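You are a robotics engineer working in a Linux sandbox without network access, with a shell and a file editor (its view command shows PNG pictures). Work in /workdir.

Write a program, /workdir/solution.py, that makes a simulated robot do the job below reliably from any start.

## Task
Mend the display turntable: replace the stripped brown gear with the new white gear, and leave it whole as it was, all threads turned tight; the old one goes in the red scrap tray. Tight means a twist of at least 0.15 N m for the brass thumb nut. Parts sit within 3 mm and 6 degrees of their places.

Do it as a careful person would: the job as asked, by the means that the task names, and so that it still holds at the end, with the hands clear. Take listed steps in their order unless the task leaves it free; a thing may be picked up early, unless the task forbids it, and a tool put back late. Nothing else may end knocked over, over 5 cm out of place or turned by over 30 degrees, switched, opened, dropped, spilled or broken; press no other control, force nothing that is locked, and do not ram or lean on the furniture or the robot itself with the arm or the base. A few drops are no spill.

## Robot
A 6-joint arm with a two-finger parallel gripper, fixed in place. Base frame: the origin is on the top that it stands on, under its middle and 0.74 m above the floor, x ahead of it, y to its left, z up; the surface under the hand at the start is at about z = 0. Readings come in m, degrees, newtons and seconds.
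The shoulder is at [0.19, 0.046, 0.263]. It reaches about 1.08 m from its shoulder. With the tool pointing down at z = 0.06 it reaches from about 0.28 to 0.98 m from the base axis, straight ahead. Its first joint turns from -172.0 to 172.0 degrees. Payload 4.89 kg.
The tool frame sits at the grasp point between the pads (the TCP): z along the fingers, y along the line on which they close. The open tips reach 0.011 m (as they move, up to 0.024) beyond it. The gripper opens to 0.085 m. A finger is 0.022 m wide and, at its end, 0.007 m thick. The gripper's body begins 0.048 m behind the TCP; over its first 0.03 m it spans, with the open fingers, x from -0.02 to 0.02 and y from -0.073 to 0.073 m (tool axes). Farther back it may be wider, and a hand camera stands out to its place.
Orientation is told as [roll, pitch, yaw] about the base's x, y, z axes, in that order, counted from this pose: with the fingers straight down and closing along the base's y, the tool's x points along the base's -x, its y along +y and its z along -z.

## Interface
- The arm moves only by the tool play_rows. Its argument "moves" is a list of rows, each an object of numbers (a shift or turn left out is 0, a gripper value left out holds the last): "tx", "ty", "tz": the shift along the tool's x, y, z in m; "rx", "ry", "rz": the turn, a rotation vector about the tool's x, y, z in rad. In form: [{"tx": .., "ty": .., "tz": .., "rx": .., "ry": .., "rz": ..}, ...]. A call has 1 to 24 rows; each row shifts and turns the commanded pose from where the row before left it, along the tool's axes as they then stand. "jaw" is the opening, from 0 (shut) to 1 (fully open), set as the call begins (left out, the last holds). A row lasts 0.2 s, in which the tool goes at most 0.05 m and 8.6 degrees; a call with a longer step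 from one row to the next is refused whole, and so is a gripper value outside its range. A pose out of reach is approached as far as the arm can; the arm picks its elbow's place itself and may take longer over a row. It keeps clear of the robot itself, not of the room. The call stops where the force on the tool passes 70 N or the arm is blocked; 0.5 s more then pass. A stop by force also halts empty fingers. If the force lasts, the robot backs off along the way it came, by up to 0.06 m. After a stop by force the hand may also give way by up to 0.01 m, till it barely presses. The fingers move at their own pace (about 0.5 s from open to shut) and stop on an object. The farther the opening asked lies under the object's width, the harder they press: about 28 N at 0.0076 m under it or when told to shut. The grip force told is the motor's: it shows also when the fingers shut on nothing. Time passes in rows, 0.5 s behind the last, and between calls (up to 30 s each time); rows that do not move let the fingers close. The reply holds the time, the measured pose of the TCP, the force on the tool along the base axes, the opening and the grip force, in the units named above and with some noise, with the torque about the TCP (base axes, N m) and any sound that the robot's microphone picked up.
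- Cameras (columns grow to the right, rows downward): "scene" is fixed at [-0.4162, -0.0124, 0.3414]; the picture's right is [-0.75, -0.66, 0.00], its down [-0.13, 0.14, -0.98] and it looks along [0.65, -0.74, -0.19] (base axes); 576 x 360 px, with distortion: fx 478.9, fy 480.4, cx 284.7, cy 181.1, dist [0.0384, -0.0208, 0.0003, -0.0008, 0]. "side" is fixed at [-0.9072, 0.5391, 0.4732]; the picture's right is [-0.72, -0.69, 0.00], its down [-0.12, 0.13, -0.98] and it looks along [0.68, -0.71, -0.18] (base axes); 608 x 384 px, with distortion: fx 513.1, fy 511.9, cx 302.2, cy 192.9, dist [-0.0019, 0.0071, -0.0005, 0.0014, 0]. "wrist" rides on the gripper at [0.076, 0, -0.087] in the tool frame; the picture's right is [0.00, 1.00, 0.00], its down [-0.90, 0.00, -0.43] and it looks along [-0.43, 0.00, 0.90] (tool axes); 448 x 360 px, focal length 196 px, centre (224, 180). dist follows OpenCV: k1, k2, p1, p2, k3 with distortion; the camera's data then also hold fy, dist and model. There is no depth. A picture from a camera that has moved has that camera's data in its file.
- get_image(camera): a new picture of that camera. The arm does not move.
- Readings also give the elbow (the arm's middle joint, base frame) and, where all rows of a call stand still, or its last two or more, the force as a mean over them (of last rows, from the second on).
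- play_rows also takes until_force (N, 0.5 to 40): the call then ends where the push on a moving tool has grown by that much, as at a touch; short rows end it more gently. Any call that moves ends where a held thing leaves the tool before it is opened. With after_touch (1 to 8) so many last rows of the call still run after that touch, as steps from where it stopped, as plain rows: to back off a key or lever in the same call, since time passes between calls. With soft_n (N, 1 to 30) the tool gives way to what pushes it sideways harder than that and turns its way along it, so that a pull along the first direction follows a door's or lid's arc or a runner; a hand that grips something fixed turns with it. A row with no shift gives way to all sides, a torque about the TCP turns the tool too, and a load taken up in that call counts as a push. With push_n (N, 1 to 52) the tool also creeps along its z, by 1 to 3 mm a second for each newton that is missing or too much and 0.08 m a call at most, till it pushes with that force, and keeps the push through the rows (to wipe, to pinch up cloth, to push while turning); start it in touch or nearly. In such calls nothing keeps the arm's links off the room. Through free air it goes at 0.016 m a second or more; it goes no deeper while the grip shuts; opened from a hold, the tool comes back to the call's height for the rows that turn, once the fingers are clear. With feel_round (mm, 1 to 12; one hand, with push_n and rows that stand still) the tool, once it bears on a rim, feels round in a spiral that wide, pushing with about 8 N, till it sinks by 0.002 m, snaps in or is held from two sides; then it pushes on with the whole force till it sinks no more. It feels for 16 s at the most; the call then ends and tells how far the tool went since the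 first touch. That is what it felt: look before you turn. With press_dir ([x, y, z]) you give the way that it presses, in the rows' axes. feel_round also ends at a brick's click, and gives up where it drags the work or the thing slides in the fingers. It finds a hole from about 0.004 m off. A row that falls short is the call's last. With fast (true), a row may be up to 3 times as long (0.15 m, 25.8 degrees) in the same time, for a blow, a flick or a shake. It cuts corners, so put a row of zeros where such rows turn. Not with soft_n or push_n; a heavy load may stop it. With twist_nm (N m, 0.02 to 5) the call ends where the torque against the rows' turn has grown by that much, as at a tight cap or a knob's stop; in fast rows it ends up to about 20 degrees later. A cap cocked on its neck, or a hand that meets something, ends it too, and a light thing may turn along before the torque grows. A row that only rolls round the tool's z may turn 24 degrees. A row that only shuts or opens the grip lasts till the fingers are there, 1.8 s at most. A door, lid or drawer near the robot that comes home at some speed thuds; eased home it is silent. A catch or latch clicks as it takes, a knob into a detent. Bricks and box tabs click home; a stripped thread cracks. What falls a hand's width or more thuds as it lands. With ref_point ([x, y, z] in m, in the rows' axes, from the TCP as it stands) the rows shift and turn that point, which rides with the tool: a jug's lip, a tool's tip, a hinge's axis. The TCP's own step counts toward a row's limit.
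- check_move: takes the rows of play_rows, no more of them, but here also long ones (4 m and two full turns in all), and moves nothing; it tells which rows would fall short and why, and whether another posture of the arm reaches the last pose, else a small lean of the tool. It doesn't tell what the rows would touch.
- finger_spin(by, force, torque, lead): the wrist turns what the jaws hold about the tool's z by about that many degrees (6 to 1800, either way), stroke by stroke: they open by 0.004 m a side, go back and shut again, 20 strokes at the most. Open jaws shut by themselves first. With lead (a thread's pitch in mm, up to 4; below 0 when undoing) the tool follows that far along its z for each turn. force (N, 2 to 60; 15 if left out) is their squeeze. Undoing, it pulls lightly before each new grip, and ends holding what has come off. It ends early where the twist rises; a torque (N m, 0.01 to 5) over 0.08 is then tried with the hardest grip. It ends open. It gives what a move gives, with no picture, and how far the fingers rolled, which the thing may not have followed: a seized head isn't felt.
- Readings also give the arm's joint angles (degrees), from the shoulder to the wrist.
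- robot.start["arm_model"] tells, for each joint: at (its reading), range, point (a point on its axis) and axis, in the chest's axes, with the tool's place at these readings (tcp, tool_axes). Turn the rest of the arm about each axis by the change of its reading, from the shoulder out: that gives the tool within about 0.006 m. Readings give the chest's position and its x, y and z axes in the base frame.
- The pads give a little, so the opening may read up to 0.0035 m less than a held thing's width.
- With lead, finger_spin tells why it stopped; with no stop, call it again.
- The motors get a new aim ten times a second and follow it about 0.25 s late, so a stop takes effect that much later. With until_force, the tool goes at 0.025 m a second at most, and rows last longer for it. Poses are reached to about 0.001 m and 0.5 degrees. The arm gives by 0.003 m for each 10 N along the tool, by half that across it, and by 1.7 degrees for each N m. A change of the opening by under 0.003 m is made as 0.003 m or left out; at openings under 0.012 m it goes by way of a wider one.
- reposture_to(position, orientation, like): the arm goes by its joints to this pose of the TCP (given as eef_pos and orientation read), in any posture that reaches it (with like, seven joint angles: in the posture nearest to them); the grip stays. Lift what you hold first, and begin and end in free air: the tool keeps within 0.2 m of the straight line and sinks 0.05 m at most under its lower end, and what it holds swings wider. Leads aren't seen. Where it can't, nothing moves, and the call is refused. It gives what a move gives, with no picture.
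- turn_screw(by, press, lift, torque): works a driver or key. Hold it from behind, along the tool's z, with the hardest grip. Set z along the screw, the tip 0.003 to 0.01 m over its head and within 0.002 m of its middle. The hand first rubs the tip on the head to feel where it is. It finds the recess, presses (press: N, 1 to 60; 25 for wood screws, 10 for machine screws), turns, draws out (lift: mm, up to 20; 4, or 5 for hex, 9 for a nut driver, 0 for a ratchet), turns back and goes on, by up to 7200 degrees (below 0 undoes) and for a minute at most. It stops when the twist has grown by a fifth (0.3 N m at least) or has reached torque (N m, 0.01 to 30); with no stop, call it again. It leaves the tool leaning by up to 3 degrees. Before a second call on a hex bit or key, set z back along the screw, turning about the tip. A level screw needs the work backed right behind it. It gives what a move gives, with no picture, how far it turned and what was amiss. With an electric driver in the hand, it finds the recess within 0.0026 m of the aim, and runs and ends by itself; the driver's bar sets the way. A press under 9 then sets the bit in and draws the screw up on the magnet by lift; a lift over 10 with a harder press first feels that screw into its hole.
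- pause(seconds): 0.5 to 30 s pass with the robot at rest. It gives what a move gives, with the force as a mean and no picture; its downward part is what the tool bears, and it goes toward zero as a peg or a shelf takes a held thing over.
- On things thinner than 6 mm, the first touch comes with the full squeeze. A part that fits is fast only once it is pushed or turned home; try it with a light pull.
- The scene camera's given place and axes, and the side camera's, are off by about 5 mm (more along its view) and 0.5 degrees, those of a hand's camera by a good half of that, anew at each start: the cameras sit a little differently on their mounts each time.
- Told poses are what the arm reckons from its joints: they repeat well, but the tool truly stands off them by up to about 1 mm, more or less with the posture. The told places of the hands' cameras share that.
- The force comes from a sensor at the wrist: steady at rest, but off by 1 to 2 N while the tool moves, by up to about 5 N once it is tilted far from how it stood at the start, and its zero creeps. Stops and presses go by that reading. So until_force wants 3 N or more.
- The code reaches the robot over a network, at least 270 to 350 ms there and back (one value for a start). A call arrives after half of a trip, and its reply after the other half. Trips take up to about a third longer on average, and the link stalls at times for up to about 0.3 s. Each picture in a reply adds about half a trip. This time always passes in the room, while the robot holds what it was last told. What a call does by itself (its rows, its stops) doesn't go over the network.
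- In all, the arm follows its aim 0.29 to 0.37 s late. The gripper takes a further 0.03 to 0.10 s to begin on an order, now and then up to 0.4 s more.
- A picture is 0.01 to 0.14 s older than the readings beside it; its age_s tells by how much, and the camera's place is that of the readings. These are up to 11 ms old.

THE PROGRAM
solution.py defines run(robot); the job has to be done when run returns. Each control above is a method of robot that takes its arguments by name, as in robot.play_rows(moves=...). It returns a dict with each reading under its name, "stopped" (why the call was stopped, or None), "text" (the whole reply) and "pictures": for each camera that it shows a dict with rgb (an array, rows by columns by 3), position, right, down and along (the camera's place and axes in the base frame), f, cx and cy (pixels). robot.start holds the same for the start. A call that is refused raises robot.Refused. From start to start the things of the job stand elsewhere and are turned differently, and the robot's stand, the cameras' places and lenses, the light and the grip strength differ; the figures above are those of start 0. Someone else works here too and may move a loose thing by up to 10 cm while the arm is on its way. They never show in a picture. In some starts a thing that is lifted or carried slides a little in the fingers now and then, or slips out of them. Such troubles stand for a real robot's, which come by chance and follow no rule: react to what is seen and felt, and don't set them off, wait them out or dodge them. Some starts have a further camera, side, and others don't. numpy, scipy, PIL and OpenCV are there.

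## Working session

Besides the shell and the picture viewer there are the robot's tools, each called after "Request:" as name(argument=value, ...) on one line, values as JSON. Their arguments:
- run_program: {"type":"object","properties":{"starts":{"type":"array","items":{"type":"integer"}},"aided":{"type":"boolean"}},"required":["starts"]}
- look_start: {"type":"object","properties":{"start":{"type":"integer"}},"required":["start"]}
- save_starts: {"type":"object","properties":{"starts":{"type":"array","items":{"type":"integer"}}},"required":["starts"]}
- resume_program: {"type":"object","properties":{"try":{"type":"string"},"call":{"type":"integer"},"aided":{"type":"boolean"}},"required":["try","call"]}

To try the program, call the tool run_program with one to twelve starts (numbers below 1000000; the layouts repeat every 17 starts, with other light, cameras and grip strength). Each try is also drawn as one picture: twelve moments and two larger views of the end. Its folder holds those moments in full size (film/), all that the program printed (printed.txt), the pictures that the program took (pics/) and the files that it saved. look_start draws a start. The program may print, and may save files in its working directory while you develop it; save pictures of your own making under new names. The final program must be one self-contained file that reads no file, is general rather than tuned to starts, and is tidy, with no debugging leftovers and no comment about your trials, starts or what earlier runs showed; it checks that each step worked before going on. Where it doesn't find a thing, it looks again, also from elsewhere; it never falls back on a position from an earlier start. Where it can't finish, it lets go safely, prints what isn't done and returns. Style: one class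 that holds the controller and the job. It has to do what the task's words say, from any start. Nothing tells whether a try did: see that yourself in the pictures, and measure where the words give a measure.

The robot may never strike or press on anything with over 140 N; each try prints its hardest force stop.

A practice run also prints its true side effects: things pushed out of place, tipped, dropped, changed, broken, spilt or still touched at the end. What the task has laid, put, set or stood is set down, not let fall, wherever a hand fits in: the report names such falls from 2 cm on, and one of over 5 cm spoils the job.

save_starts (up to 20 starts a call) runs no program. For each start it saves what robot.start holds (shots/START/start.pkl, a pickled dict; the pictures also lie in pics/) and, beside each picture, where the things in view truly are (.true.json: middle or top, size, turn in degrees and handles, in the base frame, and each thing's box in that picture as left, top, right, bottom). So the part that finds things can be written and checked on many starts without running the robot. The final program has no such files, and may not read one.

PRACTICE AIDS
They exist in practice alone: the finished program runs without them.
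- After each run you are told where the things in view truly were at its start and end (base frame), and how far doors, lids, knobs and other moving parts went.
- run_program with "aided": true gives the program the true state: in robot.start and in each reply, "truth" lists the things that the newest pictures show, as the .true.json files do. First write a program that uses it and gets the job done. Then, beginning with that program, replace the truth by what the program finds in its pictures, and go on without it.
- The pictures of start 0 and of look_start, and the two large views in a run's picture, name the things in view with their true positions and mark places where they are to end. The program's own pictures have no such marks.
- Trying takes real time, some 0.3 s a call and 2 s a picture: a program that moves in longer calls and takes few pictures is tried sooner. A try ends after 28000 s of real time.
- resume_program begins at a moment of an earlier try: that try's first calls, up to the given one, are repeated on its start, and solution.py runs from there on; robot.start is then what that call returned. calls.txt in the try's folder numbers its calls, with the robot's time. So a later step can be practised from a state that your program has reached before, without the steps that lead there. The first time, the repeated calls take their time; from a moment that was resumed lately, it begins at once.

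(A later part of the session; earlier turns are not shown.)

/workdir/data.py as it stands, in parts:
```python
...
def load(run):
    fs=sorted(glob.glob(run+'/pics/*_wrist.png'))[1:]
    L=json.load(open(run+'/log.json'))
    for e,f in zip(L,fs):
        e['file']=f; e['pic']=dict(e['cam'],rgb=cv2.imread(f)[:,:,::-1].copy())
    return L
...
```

```bash
cd /workdir; sed -n 401,820p core.py
```

```text
            if any(apart(spot, pose) < 0.015 for pose in others):
                continue
            if part.size < 0.03:
                ring = [(*xy, 0) for xy in outline(Solid(0, 0, 0, 0, part.size + 0.006))[0]]
                in_tray = self.sample(np.float32(view["blue"]), self.project(view, place(spot, ring))).mean() > 0.4
                spot[2] = TRAY_FLOOR * in_tray
            starts = [spot, spot + (0, 0, 0, 180)] if len(part.spine) > 1 else [spot]
            if near is not None and apart(spot, near) < 0.015:
                starts.append(np.array([*near[:2], spot[2], near[3]]))
            for start in starts:
                pose, share = self.fit(self.solids(name), start, [view], (0, 1) if part.blob.r else (0, 1, 3))
                if share > 0.4 and score * share > 0.24:
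                    found.append((score * share - (0 if near is None else apart(pose, near)), pose))
        return max(found, key=lambda f: f[0])[1] if found else None

    def recognise_whole_turntable(self, view):
        """The turntable's pose in a view, found by its platter and the bridge's end that shows beside it."""
        platter, yaws = PARTS["platter"], np.arange(0, 360, 3)
        end = [(x - SPINDLE, y, 0.059) for x in (0.06, 0.07, 0.08, 0.085) for y in (-0.016, -0.013, 0.013, 0.016)]
        for spot, score in self.spots(view, "platter", platter.seat[1]):
            spot, share = self.fit(platter.solids, spot, [view], (0, 1))
            if score < 0.4 or share < 0.4:
                continue
            ends = self.project(view, np.array([place((*spot[:2], 0, yaw), end) for yaw in yaws]))
            reddest = yaws[self.sample(view["red"] * view["free"], ends).sum(1).argmax()]
            starts = [np.append(place((*spot[:2], 0, yaw), (-SPINDLE, 0, 0)), yaw)
                      for yaw in reddest + np.arange(-16, 17, 8)]
            pose, share = max((self.fit(self.solids("turntable"), start, [view]) for start in starts), key=lambda f: f[1])
            if share > 0.6:
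                return pose
        return None

    # ---- finding things and room for them ----

    def lookout(self, point, turn):
        """A view from high over a point. It adds to the map of bare table."""
        self.travel(point, self.facing(point) + turn, LOOKOUT, must=False)
        view = self.look()
        (wood,), _ = self.from_above(view, [view["wood"]], np.full(2, -CELL * CELLS / 2), CELLS, CELL, 0.0)
        near = apart(self.cells(), view["position"]) < 0.55
        self.bare |= cv2.morphologyEx(np.uint8(near & (wood > 0.5)), cv2.MORPH_OPEN, np.ones((3, 3)))
        return view

    def lookouts(self, point):
        """Views from high over a point, and then from over the bare table round it."""
        point = np.array(point[:2])
        for turn in (90, 0, -90, 45, -45):
            yield self.lookout(point, turn)
        for angle in range(0, 360, 45):
            other = point + 0.25 * spin(angle)[:2, 0]
            if self.room(other) > 0.08 and self.reaches([(*other, LOOKOUT)], self.facing(other)):
                for turn in (45, -45):
                    yield self.lookout(other, turn)

    @staticmethod
    def cells():
        steps = (np.arange(CELLS) - CELLS / 2) * CELL
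        return np.stack(np.broadcast_arrays(steps[:, None], steps), -1)

    def room(self, points, past_turntable=False):
        """The distance from points to the nearest thing on the table or to its edge."""
        def off_turntable(xy):
            return -inside(PARTS["turntable"].blob, (xy - self.base[:2]) @ spin(self.base[3])[:2, :2])

        bare = self.bare if self.base is None else self.bare | (off_turntable(self.cells()) < 0.04)
        bare = cv2.morphologyEx(bare, cv2.MORPH_CLOSE, np.ones((3, 3)))
        points = np.asarray(points)[..., :2]
        index = np.clip(np.round(points / CELL + CELLS / 2).astype(int), 0, CELLS - 1)
        room = CELL * cv2.distanceTransform(bare, cv2.DIST_L2, 5)[index[..., 0], index[..., 1]]
        return room if past_turntable or self.base is None else np.minimum(room, off_turntable(points))

    def roomy_yaw(self, point, liked):
        """The yaw nearest to the liked one at which the hand's bulk stays over bare table."""
        bulk = [(-0.07, 0, 0), (-0.1, 0, 0), (0, 0.06, 0), (0, -0.06, 0)]
        yaws = liked + np.arange(-180, 180, 15)
        yaws = yaws[np.abs(yaws - self.facing(point)) < 150]
        room = self.room(np.array([place((*point[:2], 0, yaw), bulk) for yaw in yaws]))
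        return yaws[np.argmin(np.maximum(0.025 - room, 0) @ (1, 1, 0.5, 0.5) + 1e-5 * np.abs(yaws - liked))]

    def parking_spot(self, name, yaw):
        """A clear place on the table near the turntable, with reach to spare."""
        part = PARTS[name]
        grid = self.cells()[::3, ::3].reshape(-1, 2)
        grid = grid[apart(grid, self.base) < 0.45]
        spine = grid + np.outer(part.spine, spin(yaw)[:2, 0])[:, None]
        way = np.linspace(self.base[:2], grid, 6)[2:]
        lack = (np.maximum(0.1 - self.room(grid), 0) + np.maximum(part.size + 0.04 - self.room(spine).min(0), 0)
                + np.maximum(0.085 - self.room(way, past_turntable=True).min(0), 0))
        for other, pose in self.loose.items():
            if other != name:
                gaps = [apart(spine, place(pose, (x, 0, 0))).min(0) for x in PARTS[other].spine]
                lack += np.maximum(part.size + PARTS[other].size + 0.04 - np.min(gaps, 0), 0)
        cost = apart(grid, self.base) + 10 * lack
        for _ in range(25):
            spot = grid[cost.argmin()]
            round_it = [(*(spot + 0.07 * spin(angle)[:2, 0]), 0.025) for angle in range(0, 360, 90)]
            if self.reaches([(*spot, CARRY), *round_it], yaw):
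                return spot
            cost[apart(grid, spot) < 0.035] = np.inf
        raise RuntimeError(f"no room to lay the {name} down")

    def inspect(self, name, guess, z, yaw):
        """Looks down at where a loose thing is thought to be; gives its pose, or None."""
        self.travel(place((*guess[:3], yaw), (0.03 if name == "bridge" else 0.06, 0, 0)), yaw, z, must=False)
        return self.recognise(self.look(), name, guess)

    def find(self, name, z, yaw_over):
        """Finds a loose thing: where it was last seen, or else by a search from high up."""
        def guesses():
            if name in self.loose:
                yield self.loose[name]
            for view in self.lookouts(self.loose.get(name, self.base)):
                yield self.recognise(view, name)

        for guess in guesses():
            pose = None if guess is None else self.inspect(name, guess, z, yaw_over(guess))
            if pose is not None:
                self.loose[name] = pose
                return pose
        raise RuntimeError(f"the {name} was not found")

    def survey(self):
        """Finds the turntable, maps the table round it and calibrates the hand camera on it."""
        self.jaws(0)
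        self.level(LOOKOUT)
        for view in self.lookouts(self.pos):
            guess = self.recognise_whole_turntable(view)
            if guess is not None:
                views = [self.lookout(guess, turn) for turn in (90, 0, -90)]
                self.base = self.recognise_whole_turntable(views[-1])
                if self.base is not None:
                    break
        else:
            raise RuntimeError("the turntable was not found")
        for name in ("white gear", "scrap tray"):
            for view in views:
                if (pose := self.recognise(view, name)) is not None:
                    self.loose[name] = pose
        views = views[-1:]
        self.jaws(0.085)
        for z, turn in ((0.25, -90), (0.145, -90), (0.145, 0), (0.145, 90)):
            yaw = self.facing(self.base) + turn
            self.move((*place((*self.base[:3], yaw), (0.03, 0, 0))[:2], z), yaw)
            views = views[-2:] + [self.look()]
            self.base, share = self.fit(self.solids("turntable"), self.base, views, calibrate=True)
            if share < 0.7:
                self.mount[:] = 0
                raise RuntimeError("the views of the turntable do not agree")

    # ---- handling parts ----

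    def in_hand(self):
        """The pose of the held part."""
        grip, yaw = PARTS[self.held].grip, self.reply["orientation"][2] + self.offset[2]
        return np.append(self.pos + spin(yaw) @ (self.offset[0] - grip[0], self.offset[1], -grip[1]), yaw)

    def over_seat(self, name):
        """The TCP's place with a part held in its seat, and the yaw for that."""
        part = PARTS[name]
        yaw = self.unwrap(self.base[3], self.base)
        point = (part.seat[0] + part.grip[0] - self.offset[0], -self.offset[1], part.seat[1] + part.grip[1])
        return place(self.base, point), yaw - self.offset[2]

    def hover(self, name):
        """Goes over a part's seat and measures the turntable's pose from there; gives the view."""
        for _ in range(3):
            self.travel(*self.over_seat(name))
            view = self.look()
            pose, share = self.fit(self.solids("turntable"), self.base, [self.past_held(view)])
            if share < 0.6:
                self.loose["turntable"] = self.base
                try:
                    self.base = self.find("turntable", 0.3, self.facing)
                finally:
                    del self.loose["turntable"]
                continue
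            moved, self.base = apart(pose, self.base), pose
            if moved < 0.003:
                return view
        raise RuntimeError("the turntable could not be measured")

    def grasp(self, name, point, yaw):
        """Goes down round a part and shuts the fingers on it."""
        part = PARTS[name]
        self.move((*point[:2], self.aim[2]), yaw, jaw=(part.width + 0.012) / 0.085)
        self.move(point + 0.02 * UP)
        if self.feel(point[2], 5, 0.004) and self.pos[2] > point[2] + 0.002:
            raise RuntimeError(f"the fingers met something over the {name}")
        self.jaws(0)
        if abs(self.opening - part.width) > 0.0025:
            raise RuntimeError(f"the fingers missed the {name}")

    def let_go(self, name):
        self.held, self.offset = None, np.zeros(3)
        self.jaws(PARTS[name].width + 0.012)

    def pick_up(self, name):
        """Finds a loose part and lifts it."""
        part = PARTS[name]
        self.jaws(part.width + 0.012)

        def yaw_over(pose):
            liked = self.unwrap(self.base[3], pose)
            return self.unwrap(pose[3], pose) if name == "bridge" else self.roomy_yaw(pose, liked)

        pose = self.find(name, CARRY, yaw_over)
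        for _ in range(3):
            guess, yaw = pose, yaw_over(pose)
            pose = self.inspect(name, guess, CARRY if name == "bridge" else 0.1, yaw)
            if pose is None or apart(pose, guess) < 0.01:
                break
        if pose is None:
            raise RuntimeError(f"the {name} is not where it was")
        self.loose[name] = pose
        self.grasp(name, place(pose, (part.grip[0], 0, part.grip[1])), yaw_over(pose) if name == "bridge" else yaw)
        self.held = name
        self.level(CARRY)

    def lay_down(self, spot, yaw, floor=0.0, lean=(0, 0, 0)):
        """Sets the held part down gently with its middle on a spot."""
        name, grip = self.held, PARTS[self.held].grip
        point = place((*spot[:2], floor, yaw), (grip[0], 0, grip[1]))
        self.travel(point, yaw, point[2] + 0.035, lean=lean)
        if not self.feel(point[2] - 0.01, step=0.003, lean=lean) or self.pos[2] > point[2] + 0.016:
            raise RuntimeError(f"no bare ground under the {name}")
        self.loose[name] = np.array([*spot[:2], floor, yaw])
        self.let_go(name)
        self.move(self.aim + 0.04 * UP, lean=lean)

    def park(self):
        yaw = self.unwrap(self.base[3], self.base)
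        self.lay_down(self.parking_spot(self.held, yaw), yaw)

    def scrap(self):
        """Sets the held gear down in the scrap tray, leaning the tool outward if that is far off."""
        tray = self.find("scrap tray", 0.22, lambda pose: self.facing(pose) + 90)
        outward = spin(self.facing(tray))[:, 0]
        yaw = self.roomy_yaw(tray, self.facing(tray) + 90)
        for shift, angle in ((0, 0), (0.02, 0), (0.02, 8), (0.02, 16), (0.02, 24), (0.025, 32)):
            spot, lean = tray[:3] - shift * outward, angle * np.cross(outward, UP)
            if self.reaches([spot + CARRY * UP, spot + 0.025 * UP], yaw, lean):
                self.lay_down(spot - 0.03 * np.sin(np.radians(angle)) * outward, yaw, TRAY_FLOOR, lean)
                self.level(CARRY, lean=lean)
                self.move(self.aim - 0.004 * angle * outward, lean=lean)
                return
        raise RuntimeError("the scrap tray is out of reach")

    def offer(self, name, depth):
        """Lowers the held part on to its pins until its bottom is at most depth over its seat."""
        part = PARTS[name]
        self.check_hold(self.hover(name))
        point, yaw = self.over_seat(name)
        self.move((*point[:2], min(CARRY, part.entry + part.grip[1] + 0.012)), yaw)
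        for attempt in range(3):
            self.feel(point[2] - 0.002)
            if self.pos[2] < point[2] + depth:
                return point[2]
            self.play([{}] * 2, push_n=8, feel_round=3)
            self.take_measured_as_aim()
            self.level(self.aim[2] + 0.001)
        raise RuntimeError(f"the {name} does not go on")

    def check_hold(self, view):
        pass

    # ---- the thumb nuts ----

    def roll(self, centre, by, rate, opening, **how):
        """Sets the jaws, and then turns the tool about its axis at a centre; gives whether the twist stopped it."""
        axes = spin(self.yaw) @ DOWN
        count = int(np.ceil(abs(by) / rate))
        rows = [{}, {}] + self.rows(self.aim, self.aim_axes, centre, axes, 1)
        stopped = self.play(rows + [{"rz": float(-np.radians(by) / count)}] * count, jaw=opening / 0.085, **how)
        self.aim, self.aim_axes, self.yaw = centre, spin(self.yaw + by) @ DOWN, self.yaw + by
        if stopped:
            self.take_measured_as_aim()
            if "torque" not in stopped:
                raise RuntimeError(f"the hand was stopped at the nut: {stopped}")
        return bool(stopped)

    @staticmethod
    def stroke(name):
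        """Half the angle of a stroke; the bridge's tab stands close to the far nut."""
        return 30 if name == "far nut" else 60

    def unscrew(self, name, point, yaw):
        half, width = self.stroke(name), PARTS[name].width
        for turns in np.arange(1, 12 * 180 / half) * half / 180:
            self.roll(point + turns * PITCH * UP, yaw + half - self.yaw, 15, 0)
            if turns > 5:
                z = self.pos[2]
                if not self.feel(z + 0.01, 5):
                    return
            self.roll(point + turns * PITCH * UP, yaw - half - self.yaw, 20, width + 0.01)
        raise RuntimeError(f"the {name} does not come off")

    def screw_tight(self, name, point, yaw):
        half, width = self.stroke(name), PARTS[name].width
        top, turned, snug = self.pos[2] - 0.0005, 0.0, False
        self.held = None
        while turned < 12 * 360:
            start = self.yaw
            centre = np.array([*point[:2], max(top - PITCH * (turned + half) / 360, point[2] - 0.0005)])
            met = self.roll(centre, yaw - half - start, 2 if snug else 8, 0, twist_nm=TIGHT if snug else 0.1)
            turned += start - self.yaw
            if met and snug:
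                return turned
            snug = met or snug and abs(self.reply["moment"][2]) > 0.08
            self.roll(centre, yaw + half - self.yaw, 20, width + 0.01)
        raise RuntimeError(f"the {name} does not get tight")

    # ---- the job ----

    def take_off(self, name):
        part = PARTS[name]
        if name not in self.fitted:
            self.pick_up(name)
            return self.scrap() if name == "brown gear" else self.park()
        self.hover(name)
        point, yaw = self.over_seat(name)
        self.grasp(name, point, yaw)
        if "nut" in name:
            self.unscrew(name, point, yaw)
        self.held = name
        if self.feel(part.entry + part.grip[1] + 0.006, 16 if name == "cap" else 8, 0.003):
            raise RuntimeError(f"the {name} is stuck")
        self.fitted.remove(name)
        self.level(CARRY)
        self.scrap() if name == "brown gear" else self.park()

    def put_on(self, name):
        self.pick_up(name)
        if name == "white gear":
            seat = self.offer(name, 0.012)
            for turn in (3, 6, 9, 12, -3, -6, -9, -12):
                if self.pos[2] < seat + 0.003:
                    break
                self.move(self.aim + 0.0015 * UP, self.over_seat(name)[1] + turn, trust=0)
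                self.feel(seat - 0.002)
        elif "nut" in name:
            seat = self.offer(name, 0.009)
            self.screw_tight(name, *self.over_seat(name))
        else:
            seat = self.offer(name, 0.006)
            self.feel(seat - 0.012, 25 if name == "cap" else 8, 0.001)
        if self.pos[2] > seat + 0.0025:
            raise RuntimeError(f"the {name} is not home")
        self.let_go(name)
        del self.loose[name]
        self.fitted.append(name)
        self.feel(self.aim[2] + 0.02, 8, 0.005)

    def recover(self):
        """After a failed step: lays down what is still held, and gets the hand clear."""
        if self.held in self.fitted or not self.held:
            self.held = None
            self.jaws(min(self.opening + 0.012, 0.085))
        if self.aim[2] < CARRY - 0.01 and self.feel(CARRY, 12, 0.005) and self.held:
            self.let_go(self.held)
            self.level(CARRY)
        if self.held:
            self.park()

    def attempt(self, step, *what):
        for tries in range(4):
            try:
                if tries:
                    self.recover()
                return step(*what)
            except RuntimeError as trouble:
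                print(f"Trouble: {trouble}.")
        raise RuntimeError("gave up")

    def run(self):
        self.attempt(self.survey)
        for name in ("cap", "platter", "near nut", "far nut", "bridge", "brown gear"):
            self.attempt(self.take_off, name)
        for name in ("white gear", "bridge", "far nut", "near nut", "platter", "cap"):
            self.attempt(self.put_on, name)
        self.level(0.25)


def run(robot):
    Mender(robot).run()
```

```bash
cd /workdir; cat dev.py; cat tv.py; cat ed.py; cat tr.sh; cat t4.py; ls runs | tail -30; ls shots
```

```text
# ======== dev wrapper ========
import json, traceback, inspect as _insp
class Dev(Mender):
    def __init__(s, robot):
        s.looks=[]; s.truth=[]; s.f=open('trace.txt','w'); s.depth=0; s.ncall=0
        super().__init__(robot)
    def say(s,*a):
        print('%7.1f'%s.reply['t'],' '*s.depth,*a,file=s.f,flush=True)
    def look(s):
        rep=s.robot.get_image(camera='wrist'); pic=rep['pictures']['wrist']; s.truth=rep.get('truth',[])
        tag='/'.join(f.function for f in _insp.stack()[1:5] if f.function not in('w','run'))
        s.looks.append(dict(tag=tag,t=s.reply['t'],p=s.reply['eef_pos'],o=s.reply['orientation'],w=s.opening,j=s.reply['joint angles'],truth=s.truth,held=s.held,fitted=list(s.fitted),step=getattr(s,'step',None),
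            mount=s.mount.tolist(),gain=None if s.gain is None else s.gain.tolist(),base=None if s.base is None else s.base.tolist(),loose={k:v.tolist() for k,v in s.loose.items()},
            cam={k:(np.asarray(v).tolist()) for k,v in pic.items() if k!='rgb'}))
        s.say('look #%d'%(len(s.looks)-1),tag)
        if s.held:
            ts=[t for t in s.truth if s.held.split()[-1] in t['name'] and (s.held.split()[0] in t['name'] or 'gear' not in s.held) and 'centre' in t]
            if ts:
                t=min(ts,key=lambda t:np.linalg.norm(np.array(t['centre'])-s.pos)); h=s.in_hand()
                d=spin(h[3]).T@(np.array([*t['centre'][:2],t['foot_top_z'][0]])-h[:3]); s.say('   TRUE in hand',(d*1000).round(1),'tilt',t['tilt'],'yaw',round(wrap(t['yaw']-h[3])))
        return s.develop(pic)
    def play(s,rows,**how):
        try: return super().play(rows,**how)
        finally:
            r=s.reply; extra=[l for l in r['text'].split('\n') if l.split(':')[0] not in('t','eef_pos','orientation','wrist_force','moment','opening','grasp_force','joint angles','elbow','chest position','chest axes','truth','stopped') and not l.startswith(('joints allow','mean force'))]
            s.say('.',len(rows),{k:round(v,3) for k,v in how.items()},*r['eef_pos'],'|',*r['orientation'],'F',*r['wrist_force'],'Mz',r['moment'][2],'op',r['opening'],(r['stopped'] or '')[:200 if 'feel_round' in how else 60],str(extra)[:300] if extra else '')
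    def fit(s,solids,pose,views,*a,**k):
        p,q=super().fit(solids,pose,views,*a,**k)
        s.say('fit',len(solids),(p*[1000,1000,1000,1]).round(1),'d',((p-pose)*[1000,1000,1000,1]).round(1),'q %.2f'%q,(s.mount*[1000,1000,1000,57,57,57]).round(2) if k.get('calibrate') else '')
        return p,q
def _wrap(name):
    def w(s,*a,**k):
        if name in('take_off','put_on'): s.step=name+' '+a[0]
        s.say('>',name,*[x if isinstance(x,str) else np.round(x,4) for x in a if isinstance(x,(str,np.ndarray,float,int))]); s.depth+=1
        try:
            r=getattr(Mender,name)(s,*a,**k)
            if r is not None and not isinstance(r,dict): s.say('=',[ (np.round(p,3),round(q,2)) for p,q in r] if name=='spots' else np.round(r,4))
            return r
        except RuntimeError as e:
            if not getattr(e,'told',0): e.told=1; s.say('!!!',e); print('t=%.0f'%s.reply['t'],getattr(s,'step',''),'!!!',e)
            raise
        finally: s.depth-=1
    setattr(Dev,name,w)
for _n in 'survey take_off put_on hover grasp pick_up lay_down parking_spot offer unscrew screw_tight find recognise recognise_whole_turntable spots scrap check_hold recover'.split():
    if hasattr(Mender,_n): _wrap(_n)
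def run(robot):
    m=Dev(robot)
    try: m.run(); print('finished t=%.0f'%m.reply['t'])
    except Exception: print(traceback.format_exc()[-500:])
    finally:
        json.dump(m.looks,open('log.json','w')); cv2.imwrite('bare.png',m.bare*255)
from data import *
import core
from core import *
np.set_printoptions(precision=2,suppress=True,linewidth=200)
U=np.array([1000,1000,1000,1])
class Fake:
    def __init__(s,e): s.start={'eef_pos':e['p'],'orientation':e['o'],'opening':e['w'],'joint angles':e['j'],'pictures':{}}
def state(e):
    m=Mender(Fake(e)); m.mount=np.array(e["mount"])[:6]; m.gain=None if e['gain'] is None else np.array(e['gain']); m.held=e['held']; m.fitted=list(e['fitted'])
    m.base=None if e['base'] is None else np.array(e['base']); m.loose={k:np.array(v) for k,v in e['loose'].items()}
    return m,m.develop(e['pic'])
def tpose(e,name,k=0):
    t=truth(e,name)[k]; return np.array([*t['centre'][:2],t['foot_top_z'][0],t['yaw']],float)
def overlay(m,v,solids,pose,sc=2,reach=1.5):
    im=v['rgb'].copy(); im[v['free']==0,2]=120
    im=cv2.resize(im,None,fx=sc,fy=sc,interpolation=cv2.INTER_CUBIC)
    if solids:
      for e in m.edges(v,solids,pose,reach):
        u=e[3:5] if e[7]>0 else m.project(v,place(pose,e[:3]))
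        cv2.circle(im,tuple(((u+0.5)*sc-0.5).round().astype(int).tolist()),1,(0,255,0) if e[7]>0 else (255,0,255),-1)
    return im
def crop(m,v,point,half=30,sc=5,im=None):
    u=m.project(v,np.array(point[:3])); im=v['rgb'] if im is None else im
    c=cv2.getRectSubPix(np.ascontiguousarray(im),(2*half,2*half),(float(u[0]),float(u[1])))
    return cv2.resize(c,None,fx=sc,fy=sc,interpolation=cv2.INTER_CUBIC)
def sheet(ims,cols,out='tmp/m.png'):
    ims=list(ims)
    while len(ims)%cols: ims.append(ims[0]*0)
    cv2.imwrite(out,np.vstack([np.hstack(ims[i:i+cols]) for i in range(0,len(ims),cols)])[:,:,::-1])
class Ed:
    def __init__(s,f='core.py'): s.f=f; s.s=open(f).read()
    def rep(s,a,b,n=1):
        assert s.s.count(a)==n,(a,s.s.count(a)); s.s=s.s.replace(a,b)
    def method(s,name,text):
        """replace a whole method (with decorator)"""
        import re
        m=re.search(r'^(    @staticmethod\n)?    def %s\(.*?(?=^    @|^    def |^    # ----|^\ndef |\Z)'%name,s.s,re.S|re.M)
        assert m,name
        s.s=s.s[:m.start()]+(text.strip('\n')+'\n\n' if text.strip() else '')+s.s[m.end():]
    def save(s): open(s.f,'w').write(s.s)
#!/bin/sh
# tr.sh run t0 t1 [width]
awk -v a=$2 -v b=$3 '$1>=a && $1<=b' runs/$(echo $1 | sed 's/s/_start/')/trace.txt | grep -v "> spots\|> check_hold" | sed "s/array//g; s/  */ /g; s/\[[\"']stopped.*//; s/the force on the tool changed.*/TOUCH/; s/until_force/uf/; s/'//g" | cut -c1-${4:-130}
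from tv import *
import sys
ims=[]
for a in sys.argv[1:]:
    r,idx=a.split(':'); L=load('runs/'+r.replace('s','_start'))
    for i in idx.split(','):
        im=L[int(i)]['pic']['rgb'].copy(); cv2.putText(im,a.split(':')[0]+'#'+i,(5,350),0,.7,(255,255,0),2); ims.append(im)
sheet(ims,4 if len(ims)>6 else 3)
005_start4
006_start4
007_start4
008_start4
009_start4
010_start4
011_start4
012_start4
013_start0
013_start2
013_start3
013_start5
013_start6
013_start7
014_start6
015_start1
015_start4
015_start8
016_start10
016_start11
016_start12
016_start13
016_start14
016_start15
016_start16
016_start17
016_start18
016_start19
016_start20
016_start9
0
1
10
11
12
13
14
15
16
2
3
4
5
6
7
8
9
```

View /workdir/start0/pics/000_scene.png

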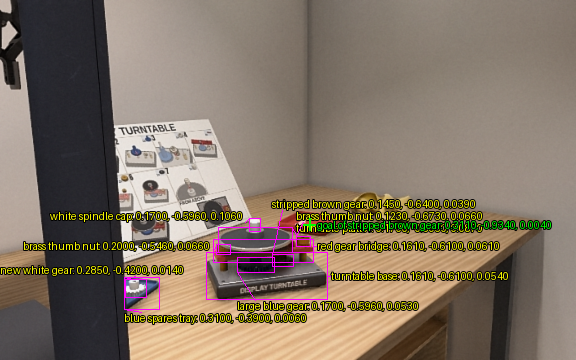

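```bash
cd /workdir; cat data.py; python3 - <<'E'
import pickle,json,glob,numpy as np
for s in range(17):
    st=pickle.load(open(f'shots/{s}/start.pkl','rb'))
    p=st['pictures']['scene']
    tj=glob.glob(f'shots/{s}/**/*.true.json',recursive=True)
    T={}
    for f in tj:
        d=json.load(open(f))
        for t in (d if isinstance(d,list) else d.get('things',[])):
            T[t['name']]=t
    pos=np.array(p['position']);al=np.array(p['along']);q=pos+al*(0.15-pos[2])/al[2]
    tt=[t for n,t in T.items() if 'turntable' in n]
    print(s,np.round(st['eef_pos'],2),np.round(st['orientation'][2]),'axis',q.round(2)[:2],[(t['name'][:14],np.round(t.get('centre',t.get('top')),2).tolist()[:2]) for n,t in T.items() if any(k in n for k in('turntable','white','scrap'))][:4], list(st['pictures']))
E
```

```text
import json,glob,numpy as np,cv2
from scipy.spatial.transform import Rotation as Rot
def load(run):
    fs=sorted(glob.glob(run+'/pics/*_wrist.png'))[1:]
    L=json.load(open(run+'/log.json'))
    for e,f in zip(L,fs):
        e['file']=f; e['pic']=dict(e['cam'],rgb=cv2.imread(f)[:,:,::-1].copy())
    return L
def truth(e,name): return [t for t in e['truth'] if t['name']==name]
0 [ 0.32 -0.33  0.35] 0.0 axis [ 0.24 -0.76] [('turntable base', [0.16, -0.61]), ('new white gear', [0.28, -0.42]), ('turntable plat', [0.17, -0.6]), ('white spindle ', [0.17, -0.6])] ['scene', 'wrist', 'side']
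1 [ 0.42 -0.21  0.29] 0.0 axis [ 0.36 -0.53] [('turntable base', [0.29, -0.62]), ('new white gear', [0.31, -0.34]), ('turntable plat', [0.3, -0.61]), ('white spindle ', [0.3, -0.61])] ['scene', 'wrist', 'side']
2 [ 0.03 -0.45  0.29] 0.0 axis [ 0.28 -0.61] [('turntable base', [0.29, -0.69]), ('new white gear', [0.3, -0.39]), ('turntable plat', [0.28, -0.68]), ('white spindle ', [0.28, -0.68])] ['scene', 'wrist', 'side']
3 [ 0.17 -0.47  0.36] -0.0 axis [ 0.24 -0.59] [('turntable base', [0.16, -0.61]), ('new white gear', [0.29, -0.39]), ('turntable plat', [0.17, -0.6]), ('white spindle ', [0.17, -0.6])] ['scene', 'wrist', 'side']
4 [0.53 0.14 0.34] 0.0 axis [0.7  0.31] [('turntable base', [0.66, 0.21]), ('new white gear', [0.35, 0.33]), ('turntable plat', [0.64, 0.21]), ('white spindle ', [0.64, 0.21])] ['scene', 'wrist', 'side']
5 [ 0.14 -0.42  0.39] 0.0 axis [ 0.25 -0.58] [('turntable base', [0.28, -0.47]), ('new white gear', [0.32, -0.19]), ('turntable plat', [0.3, -0.46]), ('white spindle ', [0.3, -0.46])] ['scene', 'wrist', 'side']
6 [ 0.02 -0.53  0.31] 0.0 axis [ 0.28 -0.53] [('turntable base', [0.24, -0.53]), ('new white gear', [0.3, -0.18]), ('turntable plat', [0.25, -0.52]), ('white spindle ', [0.25, -0.52])] ['scene', 'wrist', 'side']
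7 [ 0.06 -0.51  0.33] 0.0 axis [ 0.26 -0.65] [('turntable base', [0.19, -0.59]), ('new white gear', [0.34, -0.39]), ('turntable plat', [0.19, -0.57]), ('white spindle ', [0.19, -0.57])] ['scene', 'wrist', 'side']
8 [ 0.27 -0.43  0.39] 0.0 axis [ 0.25 -0.66] [('turntable base', [0.33, -0.7]), ('new white gear', [0.32, -0.36]), ('turntable plat', [0.33, -0.69]), ('white spindle ', [0.33, -0.69])] ['scene', 'wrist', 'side']
9 [-0.05 -0.57  0.31] 0.0 axis [ 0.24 -0.53] [('turntable base', [0.26, -0.56]), ('new white gear', [0.3, -0.28]), ('turntable plat', [0.25, -0.54]), ('white spindle ', [0.25, -0.54])] ['scene', 'wrist', 'side']
10 [ 0.39 -0.32  0.36] 0.0 axis [ 0.22 -0.55] [('turntable base', [0.15, -0.57]), ('new white gear', [0.3, -0.36]), ('turntable plat', [0.14, -0.56]), ('white spindle ', [0.14, -0.56])] ['scene', 'wrist', 'side']
11 [-0.09 -0.77  0.26] 0.0 axis [ 0.22 -0.53] [('turntable base', [0.31, -0.48]), ('new white gear', [0.3, -0.21]), ('turntable plat', [0.31, -0.46]), ('white spindle ', [0.31, -0.46])] ['scene', 'wrist', 'side']
12 [ 0.33 -0.39  0.32] 0.0 axis [ 0.24 -0.67] [('turntable base', [0.33, -0.68]), ('new white gear', [0.3, -0.37]), ('turntable plat', [0.32, -0.66]), ('white spindle ', [0.32, -0.66])] ['scene', 'wrist', 'side']
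13 [ 0.59 -0.18  0.29] 0.0 axis [0.62 0.12] [('turntable base', [0.65, 0.21]), ('new white gear', [0.35, 0.35]), ('turntable plat', [0.64, 0.2]), ('white spindle ', [0.64, 0.2])] ['scene', 'wrist', 'side']
14 [ 0.47 -0.26  0.31] 0.0 axis [ 0.21 -0.59] [('turntable base', [0.19, -0.63]), ('new white gear', [0.36, -0.44]), ('turntable plat', [0.19, -0.62]), ('white spindle ', [0.19, -0.62])] ['scene', 'wrist', 'side']
15 [ 0.17 -0.59  0.37] 0.0 axis [ 0.26 -0.43] [('turntable base', [0.21, -0.51]), ('new white gear', [0.33, -0.22]), ('turntable plat', [0.2, -0.5]), ('white spindle ', [0.2, -0.5])] ['scene', 'wrist', 'side']
16 [ 0.06 -0.45  0.28] 0.0 axis [ 0.27 -0.56] [('turntable base', [0.31, -0.52]), ('new white gear', [0.27, -0.26]), ('turntable plat', [0.31, -0.5]), ('white spindle ', [0.31, -0.5])] ['scene', 'wrist', 'side']
```

```bash
cd /workdir; for s in 10 11 16 19; do echo == $s; grep -n -B4 "slipped" runs/016_start$s/trace.txt | head -6 | sed "s/  */ /g" | cut -c1-220; done; python3 - <<'E'
import json
L=json.load(open('/workdir/runs/016_start19/log.json'))
seen=set()
for e in L:
    for t in e['truth']:
        if 'nut' in t['name'] and t.get('tilt',0)>20 and 'a' not in seen: seen.add('a'); print(e['t'],t)
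        if t['name'] not in seen and any(k in t['name'] for k in('cap','white gear','nut','platter','bridge')): seen.add(t['name']); print(t)
E
```

```text
== 10
473- 535.0 . 7 {'jaw': 0.0} 0.1767 -0.644 0.0932 | 0.0 -0.1 -41.9 F 0.5 0.8 -0.6 Mz 0.0 op 0.0244 
474- 537.3 . 6 {'until_force': 5} 0.1766 -0.6441 0.1031 | 0.0 -0.1 -41.9 F 0.5 0.4 -1.5 Mz -0.01 op 0.0244 
475- 538.4 . 1 {'until_force': 8} 0.1767 -0.644 0.1061 | 0.0 -0.1 -41.9 F -0.4 0.0 -1.2 Mz -0.01 op 0.0244 
476- 539.9 . 2 {} 0.1768 -0.644 0.155 | 0.0 -0.1 -41.9 F 0.0 0.4 -0.7 Mz -0.02 op 0.0 stopped in row 2: the held thing left the tool; the commande ['stopped in row 2: the held thing left the tool; the commanded pose is n
477: 539.9 !!! the far nut slipped out of the fingers
== 11
881- 1194.9 . 2 {} 0.1096 -0.6415 0.0518 | 0.2 -0.2 -82.2 F -0.1 -0.5 -0.2 Mz -0.01 op 0.0432 
882- 1196.9 . 5 {'until_force': 5} 0.11 -0.641 0.0321 | -0.2 0.1 -82.2 F -0.4 0.3 -0.7 Mz 0.01 op 0.0432 
883- 1199.0 . 1 {'jaw': 0.0} 0.11 -0.6409 0.0321 | -0.2 0.1 -82.2 F 0.1 -0.1 -0.6 Mz 0.03 op 0.0308 
884- 1200.7 . 4 {} 0.1098 -0.6409 0.1545 | 0.1 0.2 -82.2 F -0.2 -0.1 -0.5 Mz -0.01 op 0.0 stopped in row 4: the held thing left the tool; the commande ['stopped in row 4: the held thing left the tool; the commanded pose 
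885: 1200.7 !!! the platter slipped out of the fingers
== 16
256- 265.6 . 12 {'jaw': 0.0} 0.3165 -0.4473 0.0929 | 0.1 0.2 -37.8 F -0.6 0.2 0.1 Mz 0.01 op 0.0248 
257- 267.5 . 5 {'until_force': 5} 0.3165 -0.4474 0.1023 | 0.1 0.2 -37.8 F 0.1 0.0 -0.2 Mz 0.01 op 0.0248 
258- 268.9 . 2 {'until_force': 8} 0.3165 -0.4474 0.1058 | 0.1 0.2 -37.8 F -0.1 0.1 -0.2 Mz 0.03 op 0.0248 
259- 270.3 . 2 {} 0.3165 -0.4473 0.1547 | 0.1 0.2 -37.8 F -0.2 0.0 0.3 Mz 0.02 op 0.0129 
260: 270.3 !!! the near nut slipped out of the fingers
== 19
202- 234.8 = [ 0.11 -0.745]
203- 234.8 > lay_down [ 0.11 -0.745] -47.3638
204- 237.7 . 8 {} 0.1095 -0.7443 0.1554 | 0.2 0.0 -47.5 F 0.8 0.8 0.1 Mz -0.01 op 0.024 
205- 239.1 . 3 {} 0.1093 -0.7451 0.0628 | 0.1 0.0 -47.4 F 0.7 0.0 1.0 Mz 0.0 op 0.0 stopped in row 3: the held thing left the tool; the commande ['heard: thud', 'stopped in row 3: the held thing left the tool; the comman
206: 239.1 !!! the near nut slipped out of the fingers
{'name': 'new white gear', 'centre': [0.303, -0.389, 0.014], 'size': [0.039, 0.039, 0.021], 'yaw': -37.0, 'tilt': 0, 'foot_top_z': [0.004, 0.025]}
{'name': 'red gear bridge', 'centre': [0.294, -0.689, 0.061], 'size': [0.176, 0.038, 0.02], 'yaw': -49.0, 'tilt': 0, 'foot_top_z': [0.051, 0.071]}
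{'name': 'turntable platter', 'centre': [0.283, -0.677, 0.087], 'size': [0.129, 0.129, 0.018], 'yaw': -49.0, 'tilt': 0, 'foot_top_z': [0.078, 0.096]}
{'name': 'brass thumb nut', 'centre': [0.245, -0.634, 0.066], 'size': [0.025, 0.025, 0.014], 'yaw': -49.0, 'tilt': 0, 'foot_top_z': [0.059, 0.073]}
{'name': 'white spindle cap', 'centre': [0.283, -0.677, 0.106], 'size': [0.02, 0.02, 0.017], 'yaw': -49.0, 'tilt': 0, 'foot_top_z': [0.097, 0.114]}
249.1 {'name': 'brass thumb nut', 'centre': [0.162, -0.707, 0.007], 'size': [0.025, 0.025, 0.014], 'yaw': -75.0, 'tilt': 180, 'foot_top_z': [0.0, 0.014]}
```

```bash
cd /workdir; cat t2.py; python3 t2.py runs/016_start11 runs/016_start12 runs/016_start13 runs/016_start15 runs/016_start19 runs/016_start16; python3 -c "
import pickle
st=pickle.load(open('shots/0/start.pkl','rb'))
import pprint; pprint.pprint(st['arm_model'],width=200)"
```

```text
from tv import *
import sys
ims=[]
for r in sys.argv[1:]:
    L=json.load(open(r+'/log.json')); b=cv2.imread(r+'/bare.png')
    b=cv2.resize(b,None,fx=2,fy=2,interpolation=cv2.INTER_NEAREST)//2
    P=lambda p:(int((p[1]/CELL+CELLS/2)*2),int((p[0]/CELL+CELLS/2)*2))
    seen={}
    for e in L:
        for k,v in e['loose'].items(): seen[k]=v
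    for k,v in seen.items(): cv2.circle(b,P(v),int(PARTS[k].size/CELL*2),(255,255,0),1)
    base=np.array(L[-1]['base']); cv2.polylines(b,[np.array([P(p) for p in place(base,[(.1,.07,0),(-.1,.07,0),(-.1,-.07,0),(.1,-.07,0)])])],True,(0,255,0))
    tt={}
    for e in L[:6]:
        for t in e['truth']:
            if 'centre' in t: tt[t['name']]=t
    for k,t in tt.items():
        if 'leaflet' in k or 'shirt' in k.lower() or 'tray' in k: cv2.putText(b,k[:10],P(t['centre']),0,.4,(255,0,0))
    cv2.circle(b,P((0,0)),5,(255,0,255),-1)
    c=P(base); c=(np.clip(c[0],250,790),np.clip(c[1],250,790)); ims.append(b[c[1]-250:c[1]+250,c[0]-250:c[0]+250])
sheet(ims,3)
{'at': [-70.66, -12.34, 0.0, 114.57, 102.22, 90.06, -70.77],
 'axis': [[0.0, 0.0, 1.0], [0.9436, 0.3311, 0.0], [0.0, 0.0, 0.0], [0.9436, 0.3311, 0.0], [-0.9436, -0.3311, 0.0], [-0.3311, 0.9436, 0.0002], [-0.0011, -0.0001, -1.0]],
 'point': [[0.06, 0.0, 0.0], [0.1902, 0.0457, 0.0], [0.1902, 0.0457, 0.0], [0.0365, 0.088, 0.4152], [0.1634, -0.2735, 0.3322], [0.2832, -0.2314, 0.3322], [0.3162, -0.3258, 0.2322]],
 'range': [[-170.0, 170.0], [-95.0, 112.0], [0.0, 0.0], [2.0, 164.0], [-66.0, 273.0], [-170.0, 170.0], [-175.0, 175.0]],
 'slides': [False, False, False, False, False, False, False],
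 'tcp': [0.3161, -0.3258, 0.0901],
 'tool_axes': [[-1.0, -0.0018, 0.0011], [-0.0018, 1.0, -0.0001], [-0.0011, -0.0001, -1.0]]}
```

View /workdir/start0/pics/000_side.png

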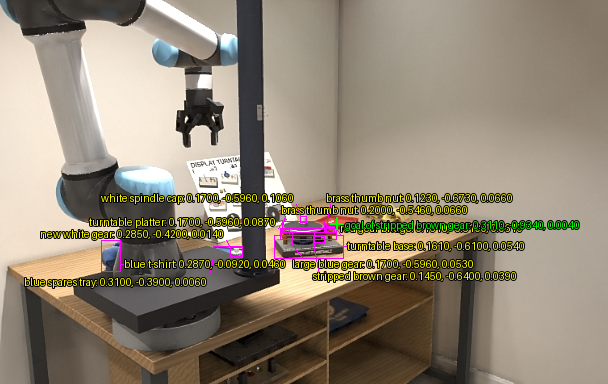

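View /workdir/tmp/m.png

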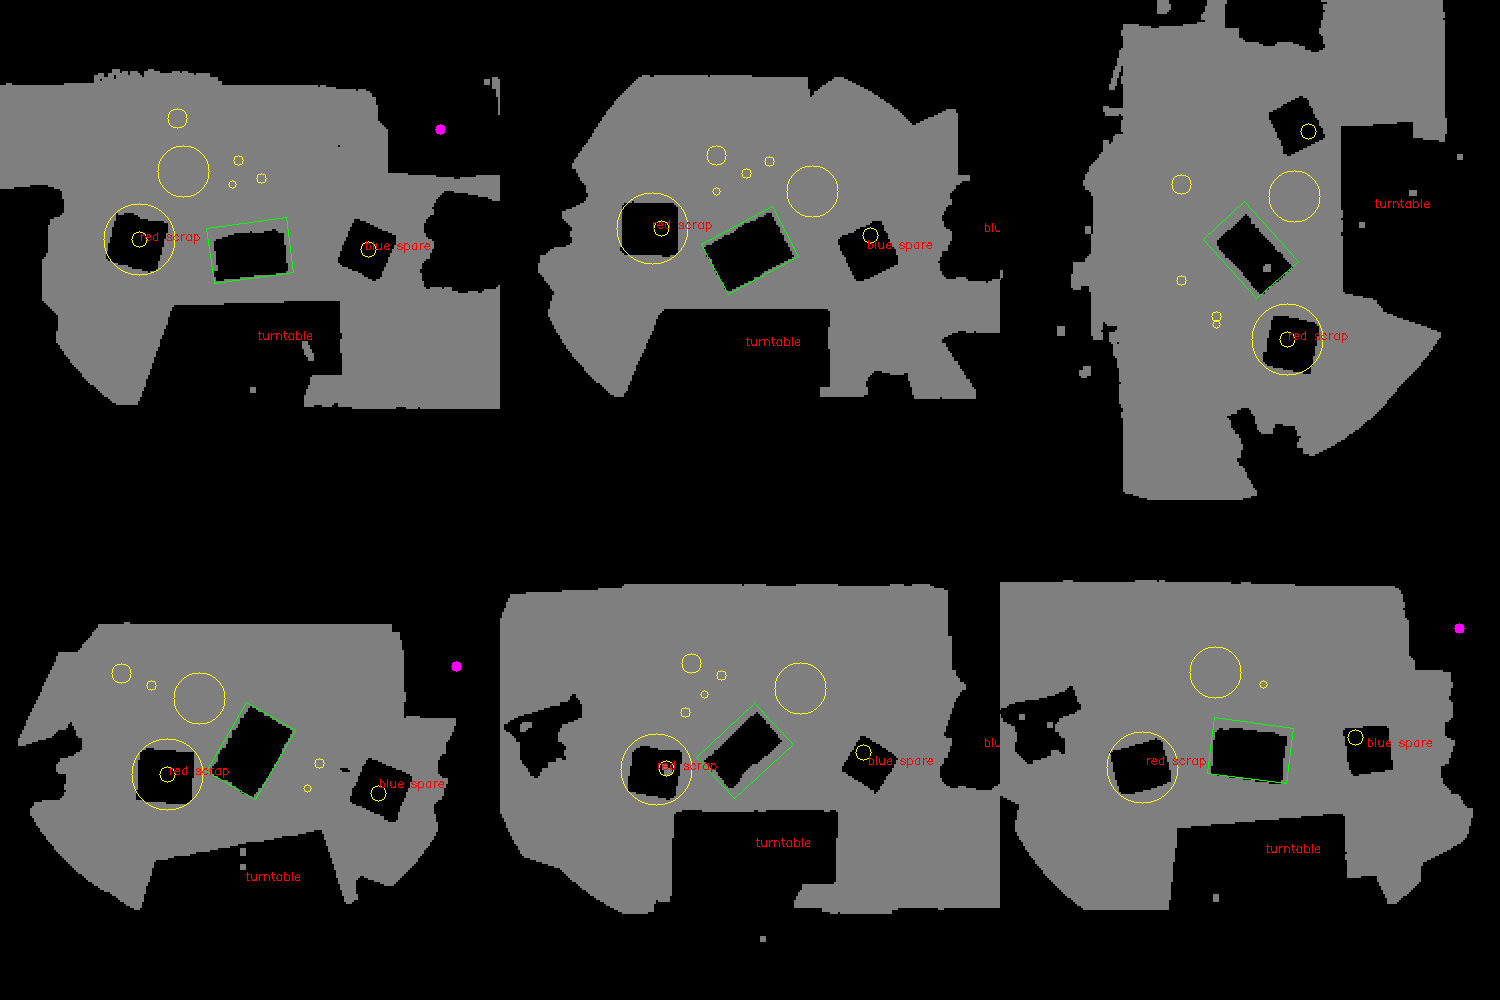

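```bash
cd /workdir; for s in 11 12 13 15 18 19 ; do echo == $s; awk '/> put_on|> take_off/{n=$3" "$4" "$5} /TRUE in hand/{ $1=""; print n, $0}' runs/016_start$s/trace.txt | sed 's/TRUE in hand//; s/  */ /g' | tr '\n' ';' | cut -c1-900; echo; done; grep -h -A1 "'twist_nm': 0.28" runs/016_start1[1235]/trace.txt | sed 's/  */ /g' | cut -c1-150 | head -20
```

```text
== 11
take_off brown gear [-0.3 1.7 -0.1] tilt 0 yaw 1;put_on white gear [-2.6 0.1 0. ] tilt 0 yaw 55;put_on bridge [-0. -1. -0.2] tilt 0 yaw 0;put_on far nut [ 0.2 -0.8 0. ] tilt 0 yaw -5;put_on near nut [-1.4 -0. 0. ] tilt 0 yaw -1;put_on platter [-0.1 0.2 -0.2] tilt 0 yaw 0;put_on cap [ 1. -0.1 -0.2] tilt 0 yaw 0;

== 12
take_off brown gear [-1.3 1.8 -0.4] tilt 0 yaw 0;put_on white gear [ 0.2 -0.2 -0.6] tilt 0 yaw -48;put_on bridge [-0.1 -0.2 1.1] tilt 0 yaw 0;put_on far nut [ 0.3 -0.4 0.2] tilt 0 yaw 15;put_on near nut [-1.3 0. -0.1] tilt 1 yaw 3;put_on platter [-0.4 -0.7 0. ] tilt 0 yaw 0;put_on cap [ 1. -0.1 -0.2] tilt 0 yaw 1;

== 13
take_off brown gear [-1.8 1. 0.8] tilt 1 yaw -1;put_on white gear [-0. 0.1 0. ] tilt 0 yaw 176;put_on bridge [ 0. -0.3 -0.8] tilt 0 yaw 0;put_on far nut [-1.1 -0.3 0.9] tilt 0 yaw -7;put_on near nut [-1. -0.7 -0.7] tilt 0 yaw 15;put_on near nut [-0.7 -0.6 -0.6] tilt 0 yaw 15;put_on platter [-0.4 -0.1 -0.3] tilt 0 yaw -1;put_on cap [ 0.7 -0.3 0.4] tilt 0 yaw -1;

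== 15
take_off brown gear [-2.2 1.6 -0.8] tilt 0 yaw -1;put_on white gear [-2.1 0.1 -0.5] tilt 0 yaw -107;put_on bridge [-0.3 0.1 -0.8] tilt 0 yaw 0;put_on far nut [-1. 0.2 0.1] tilt 0 yaw 9;put_on near nut [-1. 0.2 -0.8] tilt 1 yaw 9;put_on platter [-2.1 -0.2 -0.7] tilt 0 yaw 0;put_on cap [-2.7 0.9 -0.5] tilt 0 yaw 0;

== 18
take_off brown gear [0.9 1.4 0.1] tilt 1 yaw 0;

== 19
take_off brown gear [-1.5 1.6 -0.6] tilt 0 yaw -2;put_on white gear [-0.7 1.1 0.7] tilt 0 yaw 9;put_on bridge [-1.8 -0.3 -0.7] tilt 0 yaw 0;put_on far nut [-2.1 0.1 0.1] tilt 0 yaw -3;put_on near nut [ 0.2 0.2 -0.1] tilt 180 yaw -81;put_on near nut [-0.7 0.3 -0.3] tilt 180 yaw -81;

 974.2 . 33 {'jaw': 0.0, 'twist_nm': 0.28} 0.3161 -0.5484 0.087 | 0.2 0.1 -58.4 F 0.0 -0.3 -0.3 Mz -0.12 op 0.0244 stopped in row 7: the torque grew b
 974.2 = 2165.4536
--
 1179.0 . 64 {'jaw': 0.0, 'twist_nm': 0.28} 0.2945 -0.4017 0.0861 | 0.2 0.1 -35.3 F 0.5 0.1 -0.7 Mz -0.12 op 0.0244 stopped in row 11: the torque grew
 1179.0 = 2192.2707
--
 899.9 . 33 {'jaw': 0.0, 'twist_nm': 0.28} 0.3688 -0.7395 0.0868 | 0.0 0.0 -43.4 F 0.0 -0.3 0.6 Mz -0.15 op 0.0243 stopped in row 10: the torque grew 
 899.9 = 2169.6554
--
 1091.5 . 63 {'jaw': 0.0, 'twist_nm': 0.28} 0.2984 -0.6091 0.0862 | 0.3 0.1 -4.4 F 0.2 0.5 0.7 Mz -0.12 op 0.025 stopped in row 6: the torque grew by 
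 1091.5 = 2157.9906
--
 970.9 . 33 {'jaw': 0.0, 'twist_nm': 0.28} 0.7066 0.2561 0.0859 | 0.0 0.0 65.5 F -0.1 0.5 0.1 Mz -0.06 op 0.0244 stopped in row 8: the torque grew by 
 970.9 = 2162.7518
--
 1153.8 . 63 {'jaw': 0.0, 'twist_nm': 0.28} 0.5954 0.1593 0.0868 | 0.4 0.3 89.1 F -1.1 0.5 0.3 Mz -0.08 op 0.0244 stopped in row 11: the torque grew b
 1153.8 = 2175.2733
--
 865.1 . 33 {'jaw': 0.0, 'twist_nm': 0.28} 0.274 -0.5495 0.0862 | 0.3 0.1 -14.5 F -0.1 1.9 0.6 Mz -0.17 op 0.024 stopped in row 12: the torque grew by
 865.1 = 2184.412
```

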